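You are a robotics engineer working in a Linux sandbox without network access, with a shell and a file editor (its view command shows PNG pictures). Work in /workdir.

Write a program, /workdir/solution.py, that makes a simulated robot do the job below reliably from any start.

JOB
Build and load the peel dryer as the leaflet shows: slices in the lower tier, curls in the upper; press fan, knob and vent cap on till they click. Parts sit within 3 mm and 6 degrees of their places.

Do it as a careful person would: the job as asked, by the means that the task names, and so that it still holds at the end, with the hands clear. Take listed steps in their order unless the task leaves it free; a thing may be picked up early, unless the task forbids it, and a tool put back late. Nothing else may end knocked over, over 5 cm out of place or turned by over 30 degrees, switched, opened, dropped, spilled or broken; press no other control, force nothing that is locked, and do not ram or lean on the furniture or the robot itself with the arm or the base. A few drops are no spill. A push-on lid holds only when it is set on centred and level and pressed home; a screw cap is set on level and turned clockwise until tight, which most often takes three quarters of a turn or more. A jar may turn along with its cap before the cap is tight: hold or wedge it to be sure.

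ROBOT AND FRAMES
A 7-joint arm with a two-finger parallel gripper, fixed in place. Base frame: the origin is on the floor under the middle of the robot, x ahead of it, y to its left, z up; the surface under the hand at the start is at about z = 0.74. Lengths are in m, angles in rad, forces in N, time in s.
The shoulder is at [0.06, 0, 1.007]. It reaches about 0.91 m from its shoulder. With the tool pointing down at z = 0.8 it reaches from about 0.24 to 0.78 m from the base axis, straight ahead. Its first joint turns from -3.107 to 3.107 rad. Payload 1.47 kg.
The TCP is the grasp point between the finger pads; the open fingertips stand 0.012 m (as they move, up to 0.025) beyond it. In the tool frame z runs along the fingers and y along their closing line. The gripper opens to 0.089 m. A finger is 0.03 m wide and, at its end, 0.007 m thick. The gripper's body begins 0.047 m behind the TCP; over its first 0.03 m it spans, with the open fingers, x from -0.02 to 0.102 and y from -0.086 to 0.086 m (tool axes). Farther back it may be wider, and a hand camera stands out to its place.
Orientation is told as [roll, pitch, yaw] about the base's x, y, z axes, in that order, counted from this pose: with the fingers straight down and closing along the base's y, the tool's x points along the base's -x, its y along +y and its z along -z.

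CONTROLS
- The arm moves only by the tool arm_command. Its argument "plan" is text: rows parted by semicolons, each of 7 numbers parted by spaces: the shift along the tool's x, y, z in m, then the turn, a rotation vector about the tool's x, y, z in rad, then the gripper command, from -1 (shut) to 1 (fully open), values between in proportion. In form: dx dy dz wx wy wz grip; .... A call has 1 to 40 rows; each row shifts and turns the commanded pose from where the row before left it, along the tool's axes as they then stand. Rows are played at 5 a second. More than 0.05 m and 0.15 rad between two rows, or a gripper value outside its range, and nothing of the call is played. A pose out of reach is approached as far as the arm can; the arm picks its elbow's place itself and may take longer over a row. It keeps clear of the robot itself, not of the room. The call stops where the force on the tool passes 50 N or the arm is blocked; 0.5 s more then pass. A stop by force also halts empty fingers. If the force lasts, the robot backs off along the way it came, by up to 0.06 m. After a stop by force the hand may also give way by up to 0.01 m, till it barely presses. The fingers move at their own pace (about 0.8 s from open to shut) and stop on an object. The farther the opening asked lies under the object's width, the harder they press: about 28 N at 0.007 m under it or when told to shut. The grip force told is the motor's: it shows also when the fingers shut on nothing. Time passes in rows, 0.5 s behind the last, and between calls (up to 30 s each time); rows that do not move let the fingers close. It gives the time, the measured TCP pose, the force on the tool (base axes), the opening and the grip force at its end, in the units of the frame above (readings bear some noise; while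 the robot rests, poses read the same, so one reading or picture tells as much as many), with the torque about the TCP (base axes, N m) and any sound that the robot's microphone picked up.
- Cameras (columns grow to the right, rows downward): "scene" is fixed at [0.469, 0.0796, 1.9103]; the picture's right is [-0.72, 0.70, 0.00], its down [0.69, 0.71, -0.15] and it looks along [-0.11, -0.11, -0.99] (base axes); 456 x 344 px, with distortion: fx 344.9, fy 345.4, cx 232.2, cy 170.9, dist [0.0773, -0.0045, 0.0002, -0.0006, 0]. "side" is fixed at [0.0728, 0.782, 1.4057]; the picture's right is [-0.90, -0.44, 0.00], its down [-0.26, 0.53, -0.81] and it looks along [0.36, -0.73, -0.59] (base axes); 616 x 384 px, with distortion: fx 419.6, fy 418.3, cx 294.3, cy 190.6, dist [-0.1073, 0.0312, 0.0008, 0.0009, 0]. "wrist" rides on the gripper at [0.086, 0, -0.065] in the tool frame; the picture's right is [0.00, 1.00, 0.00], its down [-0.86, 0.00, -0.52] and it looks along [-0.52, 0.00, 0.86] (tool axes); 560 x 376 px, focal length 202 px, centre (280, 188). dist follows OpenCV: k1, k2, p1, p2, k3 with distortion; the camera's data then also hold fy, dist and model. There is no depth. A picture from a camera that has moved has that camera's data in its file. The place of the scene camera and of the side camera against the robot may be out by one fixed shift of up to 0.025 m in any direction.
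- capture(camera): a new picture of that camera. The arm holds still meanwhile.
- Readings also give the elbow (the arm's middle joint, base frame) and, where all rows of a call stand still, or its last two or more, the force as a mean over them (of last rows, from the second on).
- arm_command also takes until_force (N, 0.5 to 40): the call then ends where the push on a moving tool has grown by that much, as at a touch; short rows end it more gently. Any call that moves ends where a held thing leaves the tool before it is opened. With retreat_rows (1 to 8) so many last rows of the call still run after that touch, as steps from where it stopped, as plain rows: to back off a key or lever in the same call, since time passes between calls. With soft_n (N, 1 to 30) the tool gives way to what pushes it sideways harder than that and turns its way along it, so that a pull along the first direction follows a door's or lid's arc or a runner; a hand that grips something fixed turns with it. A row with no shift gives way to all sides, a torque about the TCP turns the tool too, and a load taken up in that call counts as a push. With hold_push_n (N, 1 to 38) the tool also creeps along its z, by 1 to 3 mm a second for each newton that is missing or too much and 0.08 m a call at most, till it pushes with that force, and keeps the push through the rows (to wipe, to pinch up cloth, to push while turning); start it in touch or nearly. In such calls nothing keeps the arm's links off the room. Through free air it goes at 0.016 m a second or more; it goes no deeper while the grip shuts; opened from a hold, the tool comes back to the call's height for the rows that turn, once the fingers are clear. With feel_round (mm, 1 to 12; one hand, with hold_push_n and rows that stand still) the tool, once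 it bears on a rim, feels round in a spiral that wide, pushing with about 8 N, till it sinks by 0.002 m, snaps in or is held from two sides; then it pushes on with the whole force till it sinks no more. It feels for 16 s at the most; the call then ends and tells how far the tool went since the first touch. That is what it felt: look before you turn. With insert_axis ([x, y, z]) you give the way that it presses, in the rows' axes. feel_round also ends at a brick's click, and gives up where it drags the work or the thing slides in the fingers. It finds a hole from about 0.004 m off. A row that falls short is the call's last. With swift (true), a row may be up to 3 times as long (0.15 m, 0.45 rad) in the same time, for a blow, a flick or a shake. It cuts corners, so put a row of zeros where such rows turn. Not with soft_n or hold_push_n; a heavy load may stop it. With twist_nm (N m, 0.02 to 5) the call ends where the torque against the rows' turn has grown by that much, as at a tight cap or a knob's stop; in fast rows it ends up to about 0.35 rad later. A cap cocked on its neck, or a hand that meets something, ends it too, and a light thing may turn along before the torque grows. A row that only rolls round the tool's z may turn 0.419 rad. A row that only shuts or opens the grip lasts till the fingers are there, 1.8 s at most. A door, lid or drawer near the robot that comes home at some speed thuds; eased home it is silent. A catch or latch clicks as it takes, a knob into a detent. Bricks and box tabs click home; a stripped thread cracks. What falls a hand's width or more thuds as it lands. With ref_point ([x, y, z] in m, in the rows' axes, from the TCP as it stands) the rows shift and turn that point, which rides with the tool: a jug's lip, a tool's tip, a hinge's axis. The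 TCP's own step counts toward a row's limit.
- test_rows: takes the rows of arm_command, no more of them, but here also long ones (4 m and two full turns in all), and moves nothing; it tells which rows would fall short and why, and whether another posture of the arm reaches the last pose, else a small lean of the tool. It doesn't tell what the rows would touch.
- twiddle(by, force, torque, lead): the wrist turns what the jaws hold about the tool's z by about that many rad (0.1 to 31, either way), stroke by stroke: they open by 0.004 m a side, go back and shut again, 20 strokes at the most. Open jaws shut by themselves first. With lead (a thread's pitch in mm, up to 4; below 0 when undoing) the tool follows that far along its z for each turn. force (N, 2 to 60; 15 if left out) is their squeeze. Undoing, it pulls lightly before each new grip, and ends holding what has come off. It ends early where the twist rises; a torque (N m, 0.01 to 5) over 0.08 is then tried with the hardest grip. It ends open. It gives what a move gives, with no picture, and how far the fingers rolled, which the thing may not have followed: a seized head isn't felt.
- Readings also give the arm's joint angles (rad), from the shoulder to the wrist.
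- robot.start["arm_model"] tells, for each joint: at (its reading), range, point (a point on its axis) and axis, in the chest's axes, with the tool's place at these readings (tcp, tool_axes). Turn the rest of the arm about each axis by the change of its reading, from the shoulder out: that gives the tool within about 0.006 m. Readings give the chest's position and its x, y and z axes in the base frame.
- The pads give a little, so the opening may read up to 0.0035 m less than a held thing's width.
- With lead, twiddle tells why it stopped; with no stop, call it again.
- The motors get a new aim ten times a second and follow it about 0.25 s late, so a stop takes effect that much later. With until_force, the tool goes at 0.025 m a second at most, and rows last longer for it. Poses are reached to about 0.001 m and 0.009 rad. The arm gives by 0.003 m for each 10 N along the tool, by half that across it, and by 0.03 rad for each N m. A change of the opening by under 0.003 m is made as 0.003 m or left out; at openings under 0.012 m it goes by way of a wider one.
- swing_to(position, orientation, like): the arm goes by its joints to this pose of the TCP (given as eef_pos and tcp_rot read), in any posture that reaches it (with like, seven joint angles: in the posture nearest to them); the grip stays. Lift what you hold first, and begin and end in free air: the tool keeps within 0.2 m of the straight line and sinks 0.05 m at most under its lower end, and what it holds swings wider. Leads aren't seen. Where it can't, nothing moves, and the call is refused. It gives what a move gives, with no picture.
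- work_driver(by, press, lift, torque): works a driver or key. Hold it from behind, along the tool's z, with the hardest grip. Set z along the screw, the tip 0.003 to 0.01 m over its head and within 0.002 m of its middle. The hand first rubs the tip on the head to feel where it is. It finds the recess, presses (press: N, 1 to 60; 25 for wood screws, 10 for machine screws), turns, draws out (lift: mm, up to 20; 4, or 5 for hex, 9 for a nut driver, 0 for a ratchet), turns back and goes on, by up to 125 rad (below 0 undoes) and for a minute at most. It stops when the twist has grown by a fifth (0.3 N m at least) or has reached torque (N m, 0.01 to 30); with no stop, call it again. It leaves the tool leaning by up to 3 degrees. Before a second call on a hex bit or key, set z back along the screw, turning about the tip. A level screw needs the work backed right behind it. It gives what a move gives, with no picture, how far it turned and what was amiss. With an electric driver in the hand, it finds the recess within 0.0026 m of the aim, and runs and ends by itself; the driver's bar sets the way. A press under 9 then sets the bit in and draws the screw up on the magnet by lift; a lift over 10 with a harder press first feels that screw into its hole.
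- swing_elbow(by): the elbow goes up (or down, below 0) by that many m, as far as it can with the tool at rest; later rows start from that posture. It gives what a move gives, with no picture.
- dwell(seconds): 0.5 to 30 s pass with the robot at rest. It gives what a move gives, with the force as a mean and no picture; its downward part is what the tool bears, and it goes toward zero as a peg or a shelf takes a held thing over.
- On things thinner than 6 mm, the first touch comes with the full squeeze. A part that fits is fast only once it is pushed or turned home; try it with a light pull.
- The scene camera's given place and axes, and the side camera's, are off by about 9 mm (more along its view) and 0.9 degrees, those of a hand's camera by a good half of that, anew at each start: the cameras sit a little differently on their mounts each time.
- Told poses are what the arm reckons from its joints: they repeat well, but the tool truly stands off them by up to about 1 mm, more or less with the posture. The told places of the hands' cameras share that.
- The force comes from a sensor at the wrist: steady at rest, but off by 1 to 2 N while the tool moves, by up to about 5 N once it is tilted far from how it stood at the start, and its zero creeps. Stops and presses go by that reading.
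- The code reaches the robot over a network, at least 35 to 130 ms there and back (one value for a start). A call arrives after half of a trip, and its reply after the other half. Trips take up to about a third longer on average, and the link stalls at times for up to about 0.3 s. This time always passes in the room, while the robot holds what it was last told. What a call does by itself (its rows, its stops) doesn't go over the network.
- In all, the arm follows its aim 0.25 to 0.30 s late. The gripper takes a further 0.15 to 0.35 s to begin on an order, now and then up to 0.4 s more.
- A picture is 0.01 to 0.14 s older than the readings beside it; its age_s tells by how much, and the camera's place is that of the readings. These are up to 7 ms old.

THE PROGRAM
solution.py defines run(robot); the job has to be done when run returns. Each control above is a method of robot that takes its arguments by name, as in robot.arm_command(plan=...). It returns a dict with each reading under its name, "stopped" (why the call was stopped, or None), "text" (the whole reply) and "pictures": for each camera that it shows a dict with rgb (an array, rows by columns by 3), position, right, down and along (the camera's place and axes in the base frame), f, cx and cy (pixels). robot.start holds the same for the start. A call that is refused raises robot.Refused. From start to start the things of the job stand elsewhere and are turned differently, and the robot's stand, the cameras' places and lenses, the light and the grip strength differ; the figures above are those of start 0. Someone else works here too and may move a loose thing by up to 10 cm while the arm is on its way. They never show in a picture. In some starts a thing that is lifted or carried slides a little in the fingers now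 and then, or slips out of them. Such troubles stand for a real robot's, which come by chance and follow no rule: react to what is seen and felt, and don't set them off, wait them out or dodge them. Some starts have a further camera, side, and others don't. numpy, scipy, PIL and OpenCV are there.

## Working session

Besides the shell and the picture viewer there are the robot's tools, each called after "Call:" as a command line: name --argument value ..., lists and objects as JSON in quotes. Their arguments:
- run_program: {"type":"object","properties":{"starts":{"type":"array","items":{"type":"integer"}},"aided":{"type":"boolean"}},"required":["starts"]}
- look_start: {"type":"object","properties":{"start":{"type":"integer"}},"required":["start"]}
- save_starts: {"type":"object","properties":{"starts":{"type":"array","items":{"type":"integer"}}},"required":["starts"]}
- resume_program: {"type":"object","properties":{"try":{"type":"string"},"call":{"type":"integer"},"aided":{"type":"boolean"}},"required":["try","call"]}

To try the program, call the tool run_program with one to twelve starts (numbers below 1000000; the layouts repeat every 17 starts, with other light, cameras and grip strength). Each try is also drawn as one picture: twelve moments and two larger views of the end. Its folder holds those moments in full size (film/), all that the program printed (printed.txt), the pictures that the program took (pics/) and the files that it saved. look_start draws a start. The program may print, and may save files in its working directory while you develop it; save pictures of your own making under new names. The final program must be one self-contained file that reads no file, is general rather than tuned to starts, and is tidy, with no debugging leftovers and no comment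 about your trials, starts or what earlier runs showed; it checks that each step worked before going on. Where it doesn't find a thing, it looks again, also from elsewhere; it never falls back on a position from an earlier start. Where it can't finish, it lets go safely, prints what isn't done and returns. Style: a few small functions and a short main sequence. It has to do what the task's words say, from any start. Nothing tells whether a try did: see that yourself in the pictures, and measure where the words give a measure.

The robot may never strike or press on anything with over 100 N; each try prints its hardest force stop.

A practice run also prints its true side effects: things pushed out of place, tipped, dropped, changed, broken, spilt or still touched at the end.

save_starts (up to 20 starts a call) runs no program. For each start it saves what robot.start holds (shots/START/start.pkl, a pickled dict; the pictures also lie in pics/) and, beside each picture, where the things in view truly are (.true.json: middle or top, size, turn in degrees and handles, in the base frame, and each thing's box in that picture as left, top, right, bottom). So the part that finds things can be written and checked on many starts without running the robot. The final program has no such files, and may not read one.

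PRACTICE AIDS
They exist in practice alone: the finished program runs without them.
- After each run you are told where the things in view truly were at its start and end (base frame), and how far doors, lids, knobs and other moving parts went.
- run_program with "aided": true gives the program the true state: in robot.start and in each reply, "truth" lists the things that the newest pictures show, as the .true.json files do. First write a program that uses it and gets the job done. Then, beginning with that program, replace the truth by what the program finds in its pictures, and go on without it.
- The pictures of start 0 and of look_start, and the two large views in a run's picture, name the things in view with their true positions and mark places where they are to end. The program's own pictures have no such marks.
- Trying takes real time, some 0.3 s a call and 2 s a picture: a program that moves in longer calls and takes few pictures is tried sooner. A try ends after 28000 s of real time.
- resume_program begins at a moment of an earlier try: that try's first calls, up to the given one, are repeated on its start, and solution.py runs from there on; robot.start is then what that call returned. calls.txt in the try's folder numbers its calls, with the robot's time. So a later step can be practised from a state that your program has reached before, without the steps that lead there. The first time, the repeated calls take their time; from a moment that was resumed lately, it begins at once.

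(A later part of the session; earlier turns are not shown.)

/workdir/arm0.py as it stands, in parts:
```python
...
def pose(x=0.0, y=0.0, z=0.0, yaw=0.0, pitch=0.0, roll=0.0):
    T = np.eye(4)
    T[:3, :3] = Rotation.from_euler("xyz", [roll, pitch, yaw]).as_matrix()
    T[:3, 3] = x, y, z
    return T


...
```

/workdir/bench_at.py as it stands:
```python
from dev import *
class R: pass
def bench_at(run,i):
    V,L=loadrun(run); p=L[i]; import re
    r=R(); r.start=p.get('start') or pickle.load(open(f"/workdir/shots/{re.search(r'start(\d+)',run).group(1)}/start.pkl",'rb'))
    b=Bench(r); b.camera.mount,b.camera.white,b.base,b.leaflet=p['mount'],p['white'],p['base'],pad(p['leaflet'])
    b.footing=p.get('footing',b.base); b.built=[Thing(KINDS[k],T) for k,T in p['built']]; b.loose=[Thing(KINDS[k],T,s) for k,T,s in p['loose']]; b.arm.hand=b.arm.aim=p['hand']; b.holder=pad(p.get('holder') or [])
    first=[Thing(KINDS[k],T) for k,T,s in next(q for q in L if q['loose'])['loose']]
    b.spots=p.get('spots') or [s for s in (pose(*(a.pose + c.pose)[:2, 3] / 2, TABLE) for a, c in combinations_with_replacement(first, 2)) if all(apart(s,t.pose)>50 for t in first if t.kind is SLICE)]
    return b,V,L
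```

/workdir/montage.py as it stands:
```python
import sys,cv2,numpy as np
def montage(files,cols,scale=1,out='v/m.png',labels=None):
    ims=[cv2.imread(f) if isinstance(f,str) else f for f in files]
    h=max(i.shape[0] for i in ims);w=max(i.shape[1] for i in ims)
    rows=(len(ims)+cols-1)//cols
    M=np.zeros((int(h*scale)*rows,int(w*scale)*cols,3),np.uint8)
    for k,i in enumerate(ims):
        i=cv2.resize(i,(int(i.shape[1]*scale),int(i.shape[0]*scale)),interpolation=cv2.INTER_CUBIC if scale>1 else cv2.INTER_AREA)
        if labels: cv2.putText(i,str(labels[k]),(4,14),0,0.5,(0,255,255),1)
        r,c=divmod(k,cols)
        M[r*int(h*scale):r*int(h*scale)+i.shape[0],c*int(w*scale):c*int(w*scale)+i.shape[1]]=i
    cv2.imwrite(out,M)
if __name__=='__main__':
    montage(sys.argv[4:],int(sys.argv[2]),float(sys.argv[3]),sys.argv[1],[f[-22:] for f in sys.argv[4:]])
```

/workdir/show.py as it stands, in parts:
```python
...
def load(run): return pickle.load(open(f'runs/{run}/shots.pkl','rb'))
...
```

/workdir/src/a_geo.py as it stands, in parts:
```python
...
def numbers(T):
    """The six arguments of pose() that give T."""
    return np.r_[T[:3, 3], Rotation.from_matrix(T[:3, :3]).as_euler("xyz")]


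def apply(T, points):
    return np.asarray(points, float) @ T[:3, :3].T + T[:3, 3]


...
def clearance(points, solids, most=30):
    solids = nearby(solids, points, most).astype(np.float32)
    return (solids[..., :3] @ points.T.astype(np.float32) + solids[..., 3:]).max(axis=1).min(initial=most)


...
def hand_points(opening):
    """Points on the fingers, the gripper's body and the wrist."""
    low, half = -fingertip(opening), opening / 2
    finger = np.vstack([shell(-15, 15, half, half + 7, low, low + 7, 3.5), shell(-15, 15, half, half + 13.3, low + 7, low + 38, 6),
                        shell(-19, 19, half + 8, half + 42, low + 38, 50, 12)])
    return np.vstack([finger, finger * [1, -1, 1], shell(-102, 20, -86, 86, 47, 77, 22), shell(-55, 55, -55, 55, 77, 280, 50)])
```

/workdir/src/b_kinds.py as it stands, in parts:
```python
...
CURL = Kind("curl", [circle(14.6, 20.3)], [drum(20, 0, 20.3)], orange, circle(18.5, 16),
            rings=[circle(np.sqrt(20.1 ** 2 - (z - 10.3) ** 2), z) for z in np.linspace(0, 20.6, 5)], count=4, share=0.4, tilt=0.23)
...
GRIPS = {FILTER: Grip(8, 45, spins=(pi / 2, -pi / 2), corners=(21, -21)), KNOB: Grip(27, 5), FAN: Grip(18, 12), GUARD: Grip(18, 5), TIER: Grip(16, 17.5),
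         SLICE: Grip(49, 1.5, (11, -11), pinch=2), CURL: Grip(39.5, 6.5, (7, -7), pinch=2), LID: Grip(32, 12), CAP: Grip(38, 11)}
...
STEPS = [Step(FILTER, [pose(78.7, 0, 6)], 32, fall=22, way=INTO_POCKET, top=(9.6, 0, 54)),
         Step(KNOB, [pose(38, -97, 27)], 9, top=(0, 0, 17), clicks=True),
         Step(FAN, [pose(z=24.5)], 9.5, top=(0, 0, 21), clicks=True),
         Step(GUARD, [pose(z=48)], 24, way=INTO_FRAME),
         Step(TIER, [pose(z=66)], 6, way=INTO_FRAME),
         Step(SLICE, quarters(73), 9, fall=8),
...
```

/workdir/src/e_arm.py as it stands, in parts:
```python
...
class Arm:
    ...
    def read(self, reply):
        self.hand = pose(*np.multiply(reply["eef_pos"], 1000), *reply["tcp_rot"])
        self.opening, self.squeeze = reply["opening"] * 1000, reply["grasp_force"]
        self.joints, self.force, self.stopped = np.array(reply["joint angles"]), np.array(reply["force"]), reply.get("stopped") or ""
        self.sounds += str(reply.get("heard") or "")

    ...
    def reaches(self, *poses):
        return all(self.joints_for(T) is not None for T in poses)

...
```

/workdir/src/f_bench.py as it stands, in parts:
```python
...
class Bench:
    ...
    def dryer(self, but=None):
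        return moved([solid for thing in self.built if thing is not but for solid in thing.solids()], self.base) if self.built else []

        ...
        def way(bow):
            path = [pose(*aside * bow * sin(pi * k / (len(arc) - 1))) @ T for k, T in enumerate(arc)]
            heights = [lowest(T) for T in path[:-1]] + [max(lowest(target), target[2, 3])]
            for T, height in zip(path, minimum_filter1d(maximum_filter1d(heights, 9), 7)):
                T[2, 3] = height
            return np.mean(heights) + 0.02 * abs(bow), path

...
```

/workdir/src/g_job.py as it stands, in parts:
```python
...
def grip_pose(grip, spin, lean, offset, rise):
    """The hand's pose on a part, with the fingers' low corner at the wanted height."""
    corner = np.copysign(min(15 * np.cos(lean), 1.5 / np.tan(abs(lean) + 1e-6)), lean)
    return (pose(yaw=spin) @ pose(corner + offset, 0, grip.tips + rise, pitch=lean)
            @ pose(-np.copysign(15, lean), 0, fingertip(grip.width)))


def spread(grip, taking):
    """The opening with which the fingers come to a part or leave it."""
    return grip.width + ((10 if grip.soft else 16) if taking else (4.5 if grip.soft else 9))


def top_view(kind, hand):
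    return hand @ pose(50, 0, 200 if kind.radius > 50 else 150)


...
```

```bash
cd /workdir; grep -h ^END runs/042_*/log.txt | cut -c1-200; grep -n "no longer" -B32 -A22 runs/042_start150/log.txt | cut -c1-230 | head -70
```

```text
END filter 1.0; fan 1.4; guard 0.7; tier 0.3 0.3; slice 0.2/0.1 0.4/0.1 0.4/0.1 1.4/1.3; curl 0.8/0.9 1.0/1.1 0.4/0.1 0.3/0.1; lid 0.3; cap 0.3
END filter 1.8; fan 1.0; guard 0.6; tier 0.4 1.2; slice 1.0/0.8 1.1/0.7 1.2/0.8 1.0/0.7; curl 1.0/1.6 0.3/1.6 0.4/1.6 1.3/1.5; lid 0.6; cap 0.6
END filter 1.4; fan 0.5; guard 1.4; tier 0.8 0.5; slice 0.6/1.0 1.6/1.0 0.7/0.2 1.5/1.5; curl 1.4/1.0 0.8/1.0 0.8/1.2 2.0/1.5; lid 1.4; cap 1.4
END filter 1.7; fan 0.9; guard 1.9; tier 1.2 2.0; slice 0.5/1.0 1.1/1.1 0.9/0.3 1.4/0.3; curl 155.8/116.2 2.2/1.7 2.0/0.3 2.8/1.1; lid 3.4; cap 3.4
END filter 1.1; fan 0.4; guard 0.4; tier 0.4 1.2; slice 0.4/0.7 0.3/0.7 0.3/0.6 1.7/1.6; curl 0.4/1.6 1.8/0.6 1.1/0.6 1.9/0.8; lid 2.2; cap 2.2
END filter 0.9; fan 1.0; guard 0.4; tier 1.1 1.8; slice 1.5/0.5 1.5/0.6 0.2/0.9 1.1/1.3; curl 1.6/0.5 3.1/1.3 1.5/1.4 2.0/1.3; lid 2.6; cap 2.6
END filter 0.5; fan 0.7; guard 1.1; tier 1.1 1.1; slice 1.2/0.1 1.9/1.5 0.8/1.1 2.0/1.1; curl 1.2/0.1 0.8/1.1 2.4/1.3 0.6/0.9; lid 1.7; cap 1.7
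END filter 1.0; fan 0.7; guard 0.5; tier 0.5 0.5; slice 0.6/0.2 0.4/0.2 0.7/1.0 0.8/1.0; curl 1.8/1.3 1.5/1.3 0.6/0.2 1.4/1.0; lid 1.4; cap 1.4
END filter 0.7; fan 0.3; guard 1.2; tier 1.4 1.2; slice 1.3/0.1 2.8/1.4 2.2/1.1 1.4/0.1; curl 1.3/0.9 2.3/1.4 0.3/0.9 2.1/0.9; lid 0.3; cap 0.3
END filter 1.5; fan 0.6; guard 0.6; tier 0.6 0.6; slice 0.4/0.7 1.6/2.1 1.1/0.7 1.6/2.1; curl 1.1/1.5 1.7/1.5 2.1/1.5 0.6/0.6; lid 1.0; cap 1.0
END filter 1.0; fan 1.3; guard 0.9; tier 1.0 1.3; slice 1.4/0.6 2.5/1.5 0.6/1.4 0.6/0.6; curl 0.8/0.6 2.5/2.0 2.7/1.4 2.0/0.6; lid 0.9; cap 0.9
END filter 1.0; fan 0.2; guard 0.8; tier 1.1 1.1; slice 2.3/1.2 2.1/1.1 1.9/0.8 1.4/1.5; curl 2.0/2.3 0.7/1.5 1.9/1.2 1.3/0.8; lid 1.2; cap 1.2
491-      move (5,) {'until_force': 4} True left [-0.5, 0.1, 0.3] F [-1.0, -0.1, 0.2]
492-    pic 88 call 502 t 930.6 [408.0, 479.2, 900.0, 0.2, -0.1, -93.3]
493-    held [0.0, -0.0, 0.0] [-0.0, -0.7, -0.0] 0.65 open 38.7 4.1 true [-0.0, 0.9, -0.6]
494-    track tier [0.0, 0.0, 0.1, -0.0, 0.0, 0.0] 0.67
495-      move (2,) {'until_force': 3} True left [0.3, 0.7, -0.4] F [-1.4, -0.1, 0.0]
496-      move (0.6,) {'until_force': 3} True left [-0.2, 0.5, -0.0] F [-1.0, -0.3, -0.1]
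497-    lower 0 True [-0.5, -0.4, 3.0, 0.0, 0.2, -0.1]
498-  let_go call 504
499-      grip 44.0 -> 43.5 0.1
500-    pic 89 call 510 t 943.1 [375.2, 403.4, 997.6, 0.2, 11.2, -128.0]
501-    pic 90 call 513 t 945.4 [426.7, 470.2, 967.8, 0.1, 11.5, -128.0]
502-    track tier [0.4, -0.4, -0.1, -0.0, 0.0, -0.0] 0.79
503-  inspect 2 built; awry [] loose [] true [[-0.7, 0.5, -0.9], [-0.2, 0.6, -0.8]]
504-    food curl [89, 90] [-29.9, 31.1] off truth [-0.2, 0.6] 0.76
505-    food curl [89, 90] [30.3, -30.1] off truth [0.8, -0.7] 0.71
506-  take call 513
507-    grip plan [-6.8, -1.8, 30.4, 0.0, -0.0, -165.0] part [583.9, 188.1, 747.7, 0.0, -0.0, 0.0] cpu 1.3
508-    pic 91 call 516 t 950.8 [528.8, 173.7, 928.1, 0.0, 0.1, -164.8]
509-    loose [('cap', 607, 259, 753, 19, 0.85), ('curl', 584, 188, 748, 0, 0.79), ('curl', 558, -15, 746, 19, 0.64)]
510-      grip 49.5 -> 49.6 0.1
511-    grip plan [-6.8, -1.8, 30.4, 0.0, -0.0, -165.0] part [583.9, 188.1, 747.7, 0.0, -0.0, 0.0] cpu 1.1
512-    pic 92 call 520 t 956.5 [577.3, 186.2, 823.6, 0.0, 0.1, -164.8]
513-    grip plan [-6.8, -1.8, 30.4, 0.0, 0.0, -165.0] part [584.3, 188.0, 748.0, 0.0, -0.0, 0.0] cpu 0.9
514-      move (2.5,) {'until_force': 5} True left [-0.3, 0.3, -0.2] F [-1.4, 0.2, 0.1]
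515-      heard None stopped stopped in row 3: the held thing left the tool; the commanded pose is now the measured one [-1.5, 0.2, 0.1] [-0.01, -0.21, 0.03]
516-      grip 37.5 -> 39.2 0.7
517-      heard None stopped stopped in row 3: the held thing left the tool; the commanded pose is now the measured one [-1.4, 0.2, 0.0] [-0.04, -0.2, 0.02]
518-      grip 34.4 -> 34.4 1.1
519-  seat_part call 528
520-      heard thud stopped None [-1.4, 0.1, -0.3] [-0.02, -0.2, 0.02]
521-    pic 93 call 532 t 981.2 [413.0, 441.4, 941.0, -0.2, 0.0, 176.6]
522-      grip 31.3 -> 31.2 0.1
523:   !! watch_held the curl is no longer in the fingers
524:   !! seat_part the curl is no longer in the fingers
525-  recover call 535
526-  let_go call 535
527-      grip 44.0 -> 44.0 0.0
528-    pic 94 call 541 t 992.3 [419.4, 441.8, 1049.7, -0.1, 0.1, 110.5]
529-    pic 95 call 544 t 996.6 [419.4, 441.6, 1049.8, 0.0, 0.1, -129.2]
530-    pic 96 call 547 t 1000.9 [419.8, 441.3, 1050.0, 0.1, 0.1, -8.7]
531-    hunt [419.6, 441.5, 920.0] [] TRUE [([404.0, 399.0, 857.0], 0), ([409.0, 486.0, 857.0], 0)]
532-    pic 97 call 550 t 1035.1 [375.1, 403.4, 997.7, -0.1, 11.6, -127.9]
533-    pic 98 call 553 t 1037.4 [427.3, 470.0, 967.6, -0.1, 11.6, -128.0]
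534-    track tier [-0.3, 0.3, -0.1, 0.0, 0.0, 0.0] 0.79
535-  inspect 2 built; awry [] loose [] true [[-0.4, 0.7, -0.7], [0.2, 0.8, -0.6]]
536-    food curl [97, 98] [-29.9, 31.1] off truth [-0.2, 0.2] 0.77
537-    food curl [97, 98] [30.4, -30.2] off truth [0.7, -1.0] 0.72
538-  take call 553
539-    grip plan [-3.6, 6.0, 30.4, 16.5, -9.0, 177.4] part [558.5, -15.3, 745.6, 16.3, -9.4, -7.0] cpu 1.1
540-    pic 99 call 556 t 1043.7 [499.9, -10.0, 925.4, 0.0, 0.2, 173.1]
541-    loose [('curl', 558, -15, 746, 19, 0.78)]
542-      grip 49.5 -> 49.3 0.1
543-    grip plan [-3.6, 6.0, 30.4, 16.5, -9.0, 177.4] part [558.5, -15.3, 745.6, 16.3, -9.4, -7.0] cpu 1.0
544-    pic 100 call 560 t 1049.7 [549.5, -17.0, 820.4, -0.1, 0.0, 173.2]
545-    grip plan [7.0, 0.0, 30.4, 0.0, 0.0, 180.0] part [559.3, -15.8, 745.7, 15.5, -11.0, -7.4] cpu 1.9
546-    pic 101 call 563 t 1054.6 [550.1, -35.1, 818.4, -15.6, 10.7, 172.7]
```

View /workdir/runs/042_start150/film.png

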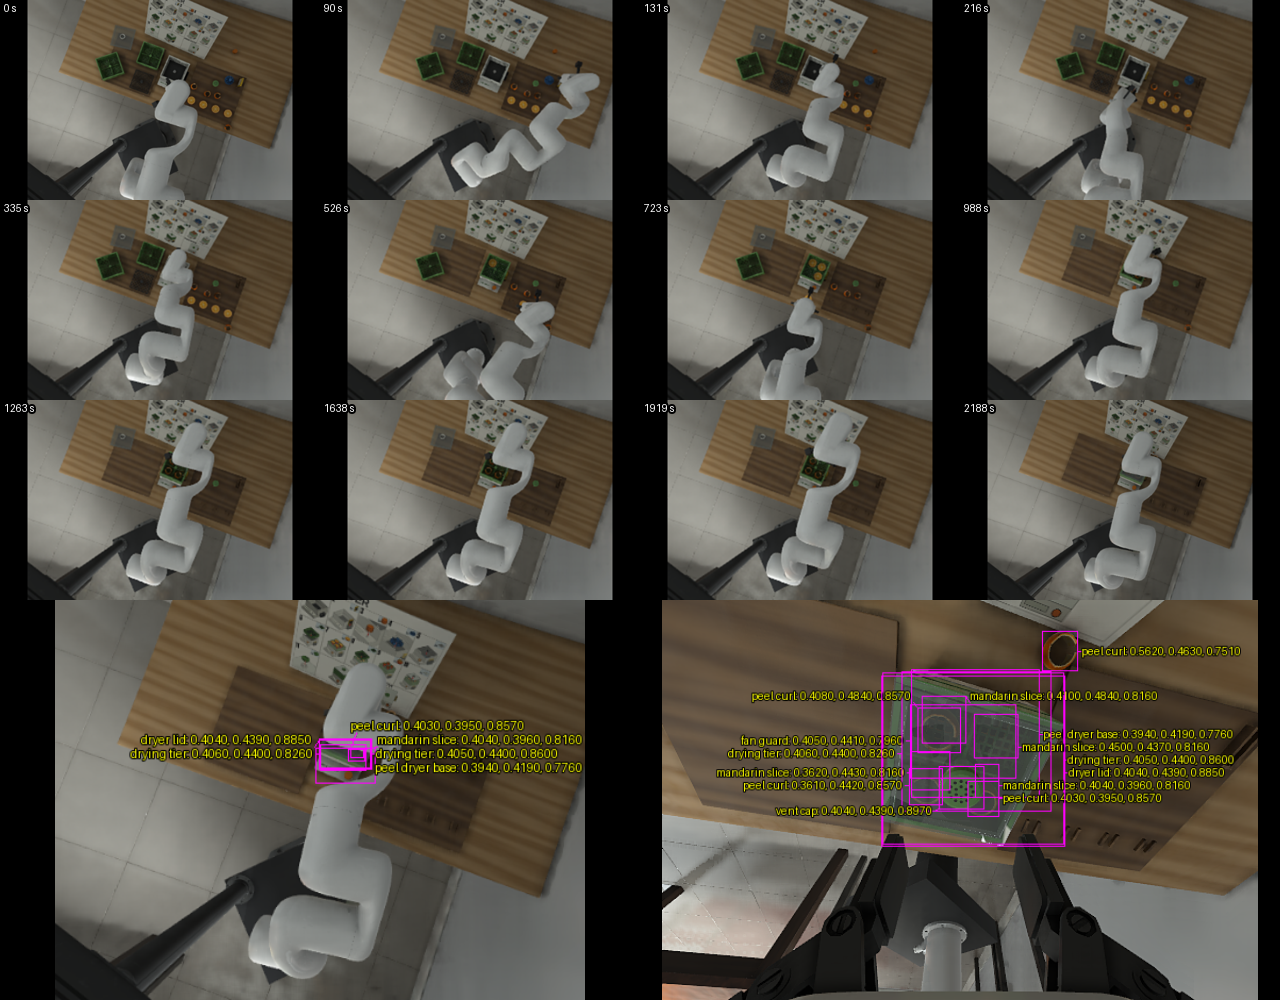

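```bash
cd /workdir && for s in 150 152; do echo == $s; awk '/^STEP/{p=($2=="tier"||$2=="lid"||$2=="guard")} p' runs/042_start$s/log.txt | grep -E "STEP|track|held|lower|inspect|move \(0.6|move \(1," | cut -c1-150; done | head -120
```

```text
== 150
STEP guard
    held [0.2, 0.6, 0.1] [-1.2, -0.1, -0.8] 0.65 open 17.9 22.1 true [1.3, 0.5, -0.2]
    track base [0.3, -0.1, -0.1, 0.0, 0.1, 0.1] 0.78
    held [-0.1, 0.1, -0.1] [0.0, 0.0, 0.0] 0.62 open 17.9 21.7 true [1.1, 1.0, -0.6]
    track base [0.0, 0.1, -0.1, -0.0, -0.0, -0.0] 0.8
      move (1,) {'until_force': 12} True left [-0.6, 0.4, -0.1] F [-0.3, 0.3, -0.5]
      move (1,) {'until_force': 12} True left [0.4, -0.5, 0.3] F [-0.5, 0.0, -0.8]
      move (1,) {'until_force': 12} True left [0.7, -0.6, 0.6] F [-0.7, 0.6, -0.6]
      move (1,) {'until_force': 12} True left [0.5, 0.0, -0.6] F [-1.3, 1.2, -0.5]
      move (1,) {'until_force': 12} True left [-0.4, -0.3, -0.3] F [1.0, 1.7, -0.6]
    held [-0.0, -0.2, 0.0] [-0.8, 0.0, 0.1] 0.61 open 17.9 21.4 true [1.3, 0.6, -1.0]
      move (0.6,) {'until_force': 3} False left [-1.2, -1.1, -5.5] F [0.8, 1.3, -1.3]
    held [0.1, -0.1, 0.2] [-0.3, 0.1, 0.1] 0.42 open 17.9 21.8 true [2.6, 0.2, 0.0]
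    lower 0 True [-0.6, 1.7, 2.1, -0.1, -0.1, 0.0]
    track base [-0.2, 0.0, 0.1, 0.0, 0.0, -0.1] 0.7
  inspect 1 built; awry [] loose [] true [[0.9, -0.4, 0.2]]
STEP tier
    held [-0.0, -0.2, -0.1] [0.0, 0.1, -0.0] 0.62 open 16.0 20.7 true [0.7, 0.6, -0.2]
    track base [-0.2, 0.2, -0.0, 0.0, -0.0, -0.0] 0.76
    held [0.0, 0.0, 0.0] [0.0, -0.0, -0.0] 0.66 open 16.0 21.3 true [0.1, 0.4, 0.0]
    track base [0.0, -0.0, 0.0, 0.0, 0.0, 0.0] 0.78
      move (1,) {'until_force': 12} True left [0.1, 0.4, 0.9] F [-0.8, 0.1, -1.6]
      move (1,) {'until_force': 12} True left [0.2, 1.2, 1.1] F [-0.5, 0.3, -1.4]
      move (1,) {'until_force': 12} True left [0.3, -0.1, -0.3] F [0.6, 2.4, -0.4]
      move (1,) {'until_force': 12} True left [0.1, 0.2, 0.9] F [-0.4, 1.9, -1.2]
      move (1,) {'until_force': 12} True left [0.6, 1.2, 0.5] F [-0.4, 0.3, -1.0]
    held [-0.0, 0.6, 0.3] [-0.3, 0.0, 0.0] 0.63 open 16.0 21.2 true [-0.5, 0.4, -0.6]
      move (0.6,) {'until_force': 3} False left [0.2, 0.3, -4.1] F [-0.4, 0.3, 0.3]
    held [0.1, -0.3, 0.1] [0.1, -0.1, -0.0] 0.71 open 16.0 21.0 true [-0.1, 0.3, -0.3]
    lower 0 True [-0.3, 0.3, 0.1, 0.1, -0.1, 0.2]
  inspect 1 built; awry [] loose [] true [[0.4, 0.6, -0.1]]
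STEP tier
    held [0.0, 0.1, 0.0] [0.1, -0.0, 0.0] 0.59 open 16.0 20.9 true [0.1, 0.4, 0.4]
    track tier [0.4, -0.2, -0.3, -0.0, 0.0, 0.2] 0.66
    held [-0.1, -0.0, -0.0] [-0.0, 0.0, -0.0] 0.69 open 16.0 20.9 true [-0.6, 0.6, -0.1]
    track tier [-0.0, 0.1, -0.2, 0.0, -0.0, -0.1] 0.73
      move (1,) {'until_force': 12} True left [0.7, 0.5, 0.1] F [-1.2, 0.1, -1.4]
      move (1,) {'until_force': 12} True left [0.2, -0.5, 0.4] F [-1.0, 0.2, -1.4]
      move (1,) {'until_force': 12} True left [-0.2, -0.7, -0.4] F [-1.1, 0.1, -0.9]
      move (1,) {'until_force': 12} True left [-0.2, 0.0, 0.3] F [-0.9, -0.1, -0.7]
      move (1,) {'until_force': 12} True left [0.1, 0.3, 0.4] F [-1.1, -0.4, -0.8]
    held [0.1, -0.1, -0.1] [0.1, -0.1, 0.0] 0.58 open 16.0 21.2 true [-0.3, 0.2, -0.3]
      move (0.6,) {'until_force': 3} False left [0.1, -0.1, -4.1] F [-0.9, 0.0, 0.3]
    held [-0.0, -0.2, 0.1] [0.1, 0.0, 0.0] 0.55 open 16.0 20.7 true [0.0, 0.4, -0.0]
    lower 0 True [-0.7, 1.0, 0.1, -0.1, -0.0, 0.1]
  inspect 2 built; awry [] loose [] true [[-1.1, -0.1, -0.1]]
STEP lid
    held [0.3, -0.3, 0.2] [-0.1, 0.4, 0.2] 0.45 open 30.7 27.4 true [0.1, 0.0, -0.2]
    track tier [-0.1, -0.2, -0.2, 0.0, 0.0, 0.1] 0.67
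    held [-0.0, 0.1, -0.1] [-0.3, 0.2, 0.2] 0.47 open 30.7 27.2 true [1.0, -0.2, -0.6]
    track tier [0.1, 0.5, -0.2, -0.0, -0.0, -0.1] 0.67
      move (1,) {'until_force': 12} True left [-0.2, 0.0, -0.7] F [-0.4, 0.1, -0.7]
      move (1,) {'until_force': 12} True left [-0.4, 0.2, 0.1] F [-0.4, -0.1, -0.7]
      move (1,) {'until_force': 12} True left [0.1, 1.0, 0.2] F [-0.9, 0.4, -0.4]
      move (1,) {'until_force': 12} True left [-0.5, 0.1, -0.6] F [-0.7, 0.3, -0.8]
      move (1,) {'until_force': 12} True left [0.6, 0.5, -0.3] F [-0.1, 0.0, -0.9]
    held [-0.0, -0.0, -0.1] [-0.2, -0.0, 0.1] 0.51 open 30.7 27.3 true [0.7, -0.2, -0.3]
      move (0.6,) {'until_force': 3} False left [0.3, -0.1, -4.4] F [-0.4, 0.4, 0.8]
    held [0.0, -0.1, 0.0] [0.1, -0.0, 0.0] 0.5 open 30.7 27.9 true [0.9, -0.2, -0.9]
    lower 0 True [-0.1, 1.4, 0.5, 0.1, -0.0, -0.1]
  inspect 1 built; awry [] loose [] true [[2.6, -0.2, 0.5]]
== 152
STEP guard
    held [0.0, -0.2, 0.1] [-0.5, 0.1, -0.0] 0.72 open 18.0 18.9 true [0.7, -0.3, -1.6]
    track base [0.2, 0.1, 0.2, -0.0, 0.0, -0.0] 0.76
    held [0.1, 0.4, -0.1] [-0.1, 0.0, 0.0] 0.71 open 18.0 18.6 true [0.5, 0.1, -0.6]
    track base [-0.0, 0.0, -0.1, -0.0, -0.0, -0.0] 0.77
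      move (1,) {'until_force': 12} True left [0.3, 0.2, -0.1] F [-0.3, -0.1, -1.4]
      move (1,) {'until_force': 12} True left [-0.2, 0.0, 0.4] F [0.0, 0.0, -0.5]
      move (1,) {'until_force': 12} True left [-0.4, -0.6, -0.6] F [1.6, 1.0, -1.1]
      move (1,) {'until_force': 12} True left [-0.1, -0.5, 0.8] F [0.5, 0.5, -0.3]
      move (1,) {'until_force': 12} True left [0.4, 0.2, 0.5] F [-0.1, -0.4, -0.6]
    held [-0.2, 0.0, 0.1] [0.2, 0.0, -0.0] 0.79 open 18.0 18.9 true [0.5, 0.1, -1.2]
      move (0.6,) {'until_force': 3} False left [0.5, -0.1, -4.9] F [-0.1, -0.1, 0.3]
    held [0.1, -0.2, -0.0] [0.1, 0.0, -0.0] 0.66 open 18.0 19.3 true [0.7, -0.5, -0.7]
    lower 0 True [-0.5, -0.1, 0.9, -0.2, -0.0, 0.1]
    track base [-0.3, -0.3, 0.2, 0.0, 0.0, 0.0] 0.69
  inspect 1 built; awry [] loose [] true [[0.5, -0.7, 0.0]]
STEP tier
    held [0.1, -0.1, -0.0] [-0.2, 0.4, 0.0] 0.76 open 15.9 21.0 true [1.2, -0.5, -0.1]
    track base [0.5, 0.0, -0.2, 0.0, -0.0, 0.1] 0.69
    held [-0.0, -0.0, 0.0] [0.0, 0.0, 0.0] 0.71 open 15.9 20.9 true [1.2, -0.4, -0.1]
    track base [-0.0, 0.1, -0.1, -0.0, -0.0, -0.0] 0.74
      move (1,) {'until_force': 12} True left [0.5, 0.3, 0.2] F [-0.1, -0.1, -1.1]
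      move (1,) {'until_force': 12} True left [0.4, 0.2, 0.6] F [0.2, -0.1, -1.0]
      move (1,) {'until_force': 12} True left [-0.5, -0.8, -0.4] F [2.9, 0.9, -1.0]
      move (1,) {'until_force': 12} True left [-0.2, -0.4, 0.6] F [1.5, 0.6, -0.5]
      move (1,) {'until_force': 12} True left [0.5, 0.1, 0.6] F [-0.2, -0.2, -1.1]
    held [-0.0, 0.3, 0.1] [-0.2, -0.1, -0.0] 0.73 open 15.9 20.6 true [0.7, 0.0, -0.5]
      move (0.6,) {'until_force': 3} False left [0.4, -0.4, -4.1] F [0.0, -0.1, 0.3]
    held [-0.1, -0.6, -0.0] [0.3, 0.1, 0.0] 0.75 open 15.9 20.4 true [0.8, -0.6, -0.1]
    lower 0 True [0.2, 0.6, 0.1, 0.0, 0.0, -0.0]
  inspect 1 built; awry [] loose [] true [[0.6, -1.1, 0.1]]
STEP tier
    held [0.1, -0.2, 0.0] [-0.1, 0.4, -0.0] 0.66 open 15.9 19.3 true [0.4, -0.2, -1.1]
    track tier [-0.1, -0.1, 0.2, -0.0, 0.0, 0.0] 0.63
    held [0.1, 0.0, 0.0] [0.0, -0.0, 0.0] 0.7 open 15.9 19.5 true [0.6, -0.8, -0.7]
    track tier [-0.0, 0.2, -0.2, 0.0, 0.0, 0.0] 0.74
      move (1,) {'until_force': 12} True left [0.1, 0.7, 0.5] F [-0.2, -0.3, -1.4]
      move (1,) {'until_force': 12} True left [0.1, 0.2, 0.5] F [-0.4, -0.5, -1.5]
      move (1,) {'until_force': 12} True left [-0.2, 0.4, 0.3] F [0.0, 0.0, -1.0]
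      move (1,) {'until_force': 12} True left [-0.5, -0.1, 1.0] F [-0.1, -0.4, -1.3]
      move (1,) {'until_force': 12} True left [-0.2, -0.0, 0.1] F [-0.1, -0.3, -1.3]
    held [0.1, -0.1, 0.0] [0.0, -0.0, 0.0] 0.6 open 15.9 19.9 true [1.2, -0.7, -0.8]
      move (0.6,) {'until_force': 3} False left [-0.5, -0.1, -4.6] F [0.0, -0.1, 0.2]
    held [0.2, -0.3, -0.0] [0.1, 0.1, 0.0] 0.6 open 15.9 20.1 true [0.5, -0.8, -0.5]
    lower 0 True [0.2, 0.5, 0.6, -0.2, -0.3, 0.1]
  inspect 2 built; awry [] loose [] true [[1.0, -0.5, 0.2]]
STEP lid
    held [-0.2, -0.6, -0.2] [-0.1, 0.2, 0.0] 0.64 open 32.1 27.5 true [0.6, -0.9, 0.1]
    track tier [0.2, -0.2, -0.1, -0.0, 0.0, -0.1] 0.71
    held [0.1, -0.2, -0.0] [0.0, 0.1, 0.0] 0.6 open 32.1 27.3 true [0.2, -0.9, -0.1]
    track tier [0.0, 0.2, -0.2, -0.0, 0.0, 0.0] 0.66
      move (1,) {'until_force': 12} True left [-0.5, 0.0, -0.3] F [-0.3, -0.4, -1.8]
      move (1,) {'until_force': 12} True left [0.2, -0.3, 0.4] F [-0.5, 0.1, -1.5]
      move (1,) {'until_force': 12} True left [-0.2, 0.3, 0.2] F [-0.8, 0.1, -1.3]
      move (1,) {'until_force': 12} True left [0.4, 0.5, -0.1] F [-0.4, -0.1, -1.6]
      move (1,) {'until_force': 12} True left [-0.2, 0.0, 0.7] F [-0.3, 0.0, -1.9]
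    held [-0.1, -0.1, -0.1] [-0.1, 0.0, 0.0] 0.68 open 32.1 27.4 true [0.6, -0.8, -0.3]
```

```bash
cd /workdir && sed -n '575,625p' runs/042_start150/log.txt | grep -v "  pic\|food" | cut -c1-220; cat dev.py | head -40
```

```text
    loose [('cap', 603, 265, 755, 16, 0.81), ('lid', 200, 781, 746, 4, 0.67), ('curl', 562, 463, 740, 0, 0.43), ('fallen curl', 362, 356, 751, 0, 0.36)]
   !! plan_grip there is no way to grip the fallen curl
   !! plan_grip there is no way to grip the curl
    hunt [449.2, 440.2, 897.4] [] TRUE [([404.0, 399.0, 857.0], 0), ([409.0, 486.0, 857.0], 0), ([562.0, 463.0, 751.0], 180), ([362.0, 444.0, 857.0], 0)]
   !! plan_grip there is no way to grip the fallen curl
   !! plan_grip there is no way to grip the curl
   !! take no curl was found that can be gripped
  recover call 610
  let_go call 610
      grip 47.5 -> 47.7 0.0
    track tier [0.3, -0.1, 0.0, -0.0, -0.0, 0.1] 0.79
  inspect 3 built; awry [] loose [] true [[-0.6, 0.7, -0.8], [-0.0, 0.8, -0.7], [1.0, 0.9, -0.5]]
  take call 619
   !! plan_grip there is no way to grip the fallen curl
   !! plan_grip there is no way to grip the curl
    loose [('cap', 603, 265, 755, 16, 0.87), ('lid', 200, 781, 746, 4, 0.67), ('curl', 562, 463, 740, 0, 0.64), ('fallen curl', 362, 356, 751, 0, 0.36)]
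   !! plan_grip there is no way to grip the curl
   !! plan_grip there is no way to grip the fallen curl
    hunt [449.3, 440.0, 897.4] [] TRUE [([404.0, 399.0, 857.0], 0), ([409.0, 486.0, 857.0], 0), ([562.0, 463.0, 751.0], 180), ([362.0, 444.0, 857.0], 0)]
   !! plan_grip there is no way to grip the curl
   !! plan_grip there is no way to grip the fallen curl
   !! take no curl was found that can be gripped
  recover call 643
  let_go call 643
      grip 51.7 -> 51.5 0.1
    track tier [-0.1, -0.1, -0.1, -0.0, 0.0, -0.1] 0.79
  inspect 3 built; awry [] loose [] true [[-0.7, 0.9, -0.8], [-0.1, 0.9, -0.6], [1.0, 1.1, -0.4]]
  take call 652
import glob,time,pickle
for f in sorted(glob.glob('/workdir/src/[a-z]_*.py')): exec(compile(open(f).read(),f,'exec'))
from montage import montage
np.set_printoptions(suppress=True,linewidth=200)
def mkview(cam,p):
    H=pose(*np.multiply(p['eef_pos'],1000),*p['tcp_rot'])
    v=View(cam,p,H,moved(hand_solids(p['opening']*1000),H)); v.name=p['name']; v.p=p; return v
def show(v,kind,T,half=None,out=300,gain=1.3,dots=True):
    half=half or kind.radius*1.5
    c=apply(T,[0,0,kind.outline[0,2]]);u=v.project(c);d=apply(inv(v.hand@v.camera.mount),c)[2];s=out/(2*half*v.focal/d)
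    im=cv2.warpAffine(np.clip(v.image[...,::-1]/v.camera.white[::-1]*180*gain,0,255).astype(np.uint8),np.array([[s,0,out/2-s*u[0]],[0,s,out/2-s*u[1]]]),(out,out),flags=cv2.INTER_CUBIC)
    if dots:
        for a in (v.trace(kind,T)[1]-u)*s+out/2: cv2.circle(im,(int(a[0]*16),int(a[1]*16)),14,(255,0,255),-1,cv2.LINE_AA,4)
    return im
NAMES={'peel dryer base':BASE,'air filter':FILTER,'fan guard':GUARD,'drying tier':TIER,'mandarin slice':SLICE,'peel curl':CURL,'dryer lid':LID,'fan':FAN,'vent cap':CAP}
def truepose(t):
    T=pose(t['centre'][0]*1000,t['centre'][1]*1000,t['centre'][2]*1000-t['size'][2]*500,yaw=radians(t['yaw']))
    return T@pose(-8,24) if t['name']=='peel dryer base' else T
def loadcal(n):
    from data import DATA
    L,TR=DATA[n]; cam=Camera(); cam.mount,cam.white,B=pickle.load(open('/workdir/cal.pkl','rb'))[n]
    V=[mkview(cam,p) for p in L]
    for v in V: v.solids=v.solids+moved(BASE.solids,B)
    return cam,V,TR,B
for _f in FALLEN.values():
    for _i,_k in enumerate(_f): _k.name+='2'*_i
KINDS={k.name:k for k in [*GRIPS,BASE,LEAFLET]}
def pad(S): return [np.resize(x,(18,4)) for x in S]
def loadrun(name):
    d=sorted(glob.glob(f'/workdir/runs/{name}'))[-1]; L=pickle.load(open(d+'/log.pkl','rb')); V=[]
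    class Lazy(list):
        def __getitem__(s,i):
            p=L[i]; cam=Camera(); q=p if p['base'] is not None else next((r for r in L if r['base'] is not None),p); cam.mount,cam.white=q['mount'],q['white']
            v=View(cam,p,p['hand'],pad(p['solids'])); v.p=p; return v
    return Lazy(range(len(L))),L
def overlay(v,things,scale=2,gain=1.2):
    im=cv2.resize(np.clip(v.p["rgb"][...,::-1]*float(gain),0,255).astype(np.uint8),None,fx=scale,fy=scale,interpolation=cv2.INTER_CUBIC)
    for k,T in things:
        for a in (v.trace(k,T)[1]+.5)*scale-.5: cv2.circle(im,(int(a[0]*16),int(a[1]*16)),14,(255,0,255),-1,cv2.LINE_AA,4)
    return im
```

```bash
cd /workdir && cat > stack.py <<'E'
import sys,glob,pickle,re,numpy as np
np.set_printoptions(suppress=True,linewidth=220,precision=1)
for d in sorted(glob.glob(f'runs/{sys.argv[1]}_*')):
    L=pickle.load(open(d+'/log.pkl','rb')); txt=open(d+'/log.txt').read()
    marks=[(m.group(1),int(m.group(2))) for m in re.finditer(r'STEP (\w+)\n(?:.*\n)*?    pic (\d+)',txt)]
    def get(i0,i1,word):
        for p in L[i0:i1][::-1]:
            c=sorted([np.array(t['centre'])*1000 for t in p['truth'] or [] if t['name'].endswith(word) and 'centre' in t and t['centre'][2]>0.77 and (word!='tier' or t['centre'][2]>.8)],key=lambda c:c[2])
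            c=[x for x in c if np.hypot(*(x-hub)[:2])<60] if hub is not None else c
            if c: return c
        return []
    hub=None; hub=get(marks[3][1],marks[3][1]+9,'fan')[0]
    b=L[marks[4][1]]['footing']; rad=(b[:2,3]-[60,0]); rad/=np.linalg.norm(rad); R=np.array([rad,[-rad[1],rad[0]]])
    out=f"{d[-3:]} foot-fan {R@(b[:2,3]-hub[:2])}"
    for k,name in ((5,'t1'),(7,'t2'),(8,'cu'),(9,'lid'),(10,'cap')):
        i1=marks[k][1] if k<10 else len(L); i0=i1-2
        out+=f" |{name}"+''.join(f" {R@(c-b[:3,3])[:2]}" for c in get(i0,i1,'tier')+get(i0,i1,'lid'))
        if k==8: out+=f" bel{R@(L[i1]['base']-b)[:2,3]}"
    print(re.sub(r'\[ +','[',re.sub(r' +',' ',out))); del L
E
python stack.py 042
```

```text
147 foot-fan [-0.1 -0.7] |t1 [1.1 0.7] |t2 [0.1 -0.3] [1.1 0.7] |cu [0.1 -0.3] [1.1 0.7] bel[0.2 0.2] |lid [1.1 -0.3] [1.1 -0.3] [1.1 -0.3] |cap [1.1 -0.3] [1.1 -0.3] [1.1 -0.3]
148 foot-fan [0.3 -0.5] |t1 [0.6 0.7] |t2 [-0.1 -0.4] [0.6 0.7] |cu [-0.1 -0.4] [0.6 0.7] bel[0.2 0.4] |lid [0.8 -0.2] [0.8 -0.2] [0.6 0.7] |cap [0.8 -0.2] [0.8 -0.2] [0.6 0.7]
149 foot-fan [0.2 -0.3] |t1 [-0.2 0.3] |t2 [-0.9 -0.5] [-0.2 0.3] |cu [-0.9 -0.5] [-0.2 0.3] bel[0.6 -0.1] |lid [-0.1 -1.2] [-0.2 0.3] [-1. 0.9] |cap [-0.1 -1.2] [-0.2 0.3] [-1. 0.9]
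150 foot-fan [0.3 0.4] |t1 [-0.3 -0.4] |t2 [-0.3 -0.4] [0.5 0.2] |cu [-0.3 -0.4] [0.5 0.2] bel[0.7 0.9] |lid [-0.3 -0.4] [-0.9 0.4] [-1.5 1.2] |cap [-0.3 -0.4] [-0.9 0.4] [-1.5 1.2]
151 foot-fan [-0.1 0.5] |t1 [-0. 0.5] |t2 [0.1 -0.5] [0.9 0.6] |cu [0.1 -0.5] [0.9 0.6] bel[0.4 1.3] |lid [0.1 -0.5] [0.1 -0.5] [0.1 -0.5] |cap [0.1 -0.5] [0.1 -0.5] [0.1 -0.5]
152 foot-fan [0.3 0.3] |t1 [-0.5 0.7] |t2 [-0.3 -0.3] [-0.5 0.7] |cu [-0.3 -0.3] [-0.5 0.7] bel[-0.1 0.2] |lid [-0.3 -0.3] [-0.3 -0.3] [-1.5 0.5] |cap [-0.3 -0.3] [-0.3 -0.3] [-1.5 0.5]
153 foot-fan [-0.3 -0.7] |t1 [0.4 -0.3] |t2 [0.4 -0.3] [1.3 0.8] |cu [0.4 -0.3] [1.3 0.8] bel[0.1 -0.1] |lid [0.4 -0.3] [0.4 -0.3] [0.3 0.7] |cap [0.4 -0.3] [0.4 -0.3] [0.3 0.7]
154 foot-fan [-0.4 0.2] |t1 [1.8 -0.2] |t2 [1.1 0.5] [0.4 1.2] |cu [1.1 0.5] [0.4 1.2] bel[0.2 1.1] |lid [1.1 0.5] [1.1 0.5] [0.4 1.2] |cap [1.1 0.5] [1.1 0.5] [0.4 1.2]
155 foot-fan [-0. -0.3] |t1 [1. 0.2] |t2 [0. -0.7] [0. 0.3] |cu [0. -0.7] [0. 0.3] bel[-0.1 -0.4] |lid [1. -0.8] [2. -0.8] [1. 0.2] |cap [1. -0.8] [2. -0.8] [1. 0.2]
156 foot-fan [-0.4 0.3] |t1 [-0.6 -0.2] |t2 [-0.6 -0.2] [0.5 0.7] |cu [-0.6 -0.2] [0.5 0.7] bel[0.3 0.1] |lid [-0.6 -0.2] [0.4 -0.3] [1.4 -0.3] |cap [-0.6 -0.2] [0.4 -0.3] [1.4 -0.3]
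157 foot-fan [0.2 0.2] |t1 [0.4 0.6] |t2 [0.4 0.6] [-0.4 1.2] |cu [0.4 0.6] [-0.4 1.2] bel[-0.8 0.7] |lid [0.4 0.6] [0.4 0.6] [0.4 0.6] |cap [0.4 0.6] [0.4 0.6] [0.4 0.6]
158 foot-fan [-0.4 0. ] |t1 [1.1 -0.7] |t2 [1.1 -0.7] [0.4 -0. ] |cu [1.1 -0.7] [0.4 -0. ] bel[0.3 0. ] |lid [1.1 -0.7] [1.1 -0.7] [0.4 -0. ] |cap [1.1 -0.7] [1.1 -0.7] [0.4 -0. ]
```

```bash
cd /workdir && grep -n "pic" runs/042_start150/log.txt | sed -n '105,125p' | cut -c1-110; cat > x.py <<'E'
from bench_at import *
b,V,L=bench_at('042_start150',122)
part=[t for t in b.loose if t.kind is CURL][0]; print(numbers(part.pose),part.score, b.leaflet[0][-1], b.leaflet[0][:5])
print('to leaflet',clearance(apply(part.pose,CURL.bounds),b.leaflet),'dryer',clearance(apply(part.pose,CURL.bounds),b.dryer(),200))
g=GRIPS[CURL]; st=STEPS[7]; pts=hand_points(spread(g,True)); seats=[s for s in st.seats if not any(np.allclose(t.pose,s) for t in b.built)]
for lean in (0,10,20,30,-10,-20):
  row=[]
  for spin in range(0,360,30):
    T=part.pose@grip_pose(g,radians(spin),radians(lean),7,0); way=[T, T @ pose(z=20), T @ pose(z=45), pose(z=50) @ T, pose(z=90) @ T, top_view(CURL,T)]
    row.append(f"{int(b.arm.reaches(*way))} L{min(clearance(apply(W,pts),b.leaflet) for W in way[:5]):.0f}/{clearance(apply(way[5],pts),b.leaflet):.0f} D{min(clearance(apply(W,pts),b.dryer()) for W in way):.0f}")
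  print(lean,' | '.join(row))
E
python x.py
```

```text
564:    pic 104 call 583 t 1095.5 [375.5, 403.1, 997.4, -0.2, 11.5, -128.0]
565:    pic 105 call 586 t 1097.9 [427.4, 470.2, 967.7, -0.2, 11.5, -128.0]
572:    pic 106 call 589 t 1102.5 [400.3, 182.9, 1087.2, 0.3, 0.0, -155.5]
573:    pic 107 call 592 t 1105.4 [534.2, 314.5, 1086.7, 0.1, 35.0, -149.3]
574:    pic 108 call 595 t 1108.3 [297.5, 450.4, 1087.0, -0.1, 35.1, -123.8]
575:    pic 109 call 598 t 1110.9 [80.9, 615.1, 1087.4, -0.2, 35.1, -97.7]
576:    pic 110 call 601 t 1113.7 [11.2, 439.8, 1087.0, 0.2, -0.0, -91.5]
580:    pic 111 call 604 t 1130.2 [449.0, 439.8, 1027.2, -0.1, -0.1, 108.1]
581:    pic 112 call 607 t 1134.5 [449.2, 440.3, 1027.2, -0.1, -0.1, -131.7]
582:    pic 113 call 610 t 1138.8 [449.3, 440.3, 1027.1, 0.0, 0.1, -11.3]
590:    pic 114 call 616 t 1177.4 [374.8, 403.1, 997.6, -0.1, 11.6, -127.8]
591:    pic 115 call 619 t 1179.9 [427.1, 469.8, 967.6, -0.1, 11.6, -127.8]
600:    pic 116 call 622 t 1193.0 [437.1, 49.5, 1086.9, -0.1, 0.2, -173.6]
601:    pic 117 call 625 t 1196.0 [605.3, 134.3, 1087.4, 0.1, 34.9, -167.6]
602:    pic 118 call 628 t 1198.5 [422.4, 336.5, 1086.7, -0.1, 35.0, -141.6]
603:    pic 119 call 631 t 1201.8 [268.6, 558.7, 1086.9, 0.0, 35.1, -115.8]
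604:    pic 120 call 634 t 1205.4 [146.9, 415.0, 1087.1, 0.2, 0.2, -109.4]
608:    pic 121 call 637 t 1223.0 [449.2, 440.1, 1027.5, 0.1, 0.0, 108.3]
609:    pic 122 call 640 t 1227.3 [449.4, 440.2, 1027.5, 0.1, -0.1, -131.6]
610:    pic 123 call 643 t 1231.6 [449.1, 440.2, 1027.8, 0.1, 0.0, -11.4]
618:    pic 124 call 649 t 1270.4 [374.9, 403.6, 997.7, -0.1, 11.6, -128.0]
[562.02234753 463.31507347 740.05621839   0.00003367   0.00004411  -0.        ] 0.6365227730475135 [ -0.65290702  -0.56517217   0.50395123 272.47916307] [[  -0.65282121    0.75750276    0.00374625 -352.85765062]
 [  -0.00727999   -0.01121903    0.99991056 -989.8296558 ]
 [  -0.75747704   -0.65273555   -0.01283864  759.55826815]
 [   0.65282121   -0.75750276   -0.00374625  -67.14234938]
 [   0.00727999    0.01121903   -0.99991056  729.8296558 ]]
to leaflet 2.3521729 dryer 40.798218
0 0 L-15/28 D-4 | 0 L-3/30 D-4 | 0 L-6/28 D-4 | 0 L-19/29 D0 | 1 L-22/30 D-2 | 1 L-30/30 D0 | 1 L-55/30 D2 | 1 L-39/30 D4 | 1 L-34/30 D0 | 1 L-54/30 D-2 | 1 L-33/30 D-2 | 0 L-22/30 D-4
10 0 L-16/5 D-3 | 0 L-4/2 D-2 | 0 L-8/0 D-3 | 0 L-20/8 D-3 | 0 L-24/30 D-3 | 1 L-22/30 D-2 | 1 L-40/30 D-0 | 1 L-23/30 D-3 | 1 L-22/30 D-3 | 1 L-40/30 D-3 | 1 L-22/30 D-3 | 0 L-25/24 D-3
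20 0 L-25/-24 D-2 | 0 L-19/-34 D-3 | 0 L-23/-30 D-2 | 0 L-26/-19 D-2 | 0 L-27/20 D-3 | 1 L-16/30 D-3 | 1 L-24/30 D-3 | 1 L-4/30 D-1 | 1 L-5/30 D-3 | 1 L-25/30 D-3 | 1 L-14/30 D-2 | 0 L-29/22 D-2
30 0 L-34/-23 D4 | 0 L-35/-50 D7 | 0 L-38/-50 D-3 | 0 L-36/-45 D-3 | 0 L-31/2 D-3 | 1 L-9/30 D-3 | 1 L-5/30 D-3 | 0 L9/30 D-2 | 0 L6/30 D-3 | 1 L-8/30 D-3 | 1 L-14/30 D-2 | 0 L-35/25 D-1
-10 1 L-13/30 D-3 | 0 L-6/30 D-4 | 1 L-9/30 D-3 | 1 L-15/30 D-3 | 1 L-18/30 D-3 | 1 L-28/30 D0 | 1 L-54/28 D11 | 0 L-51/30 D16 | 0 L-46/30 D-2 | 1 L-60/27 D-3 | 1 L-42/30 D-3 | 1 L-19/30 D-3
-20 1 L-12/30 D-3 | 1 L-5/30 D-7 | 1 L-8/30 D-3 | 1 L-12/30 D-3 | 1 L-16/30 D-3 | 0 L-34/18 D3 | 0 L-58/-1 D20 | 0 L-59/13 D29 | 0 L-51/6 D11 | 0 L-68/1 D-3 | 0 L-45/28 D-3 | 1 L-16/30 D-3
```

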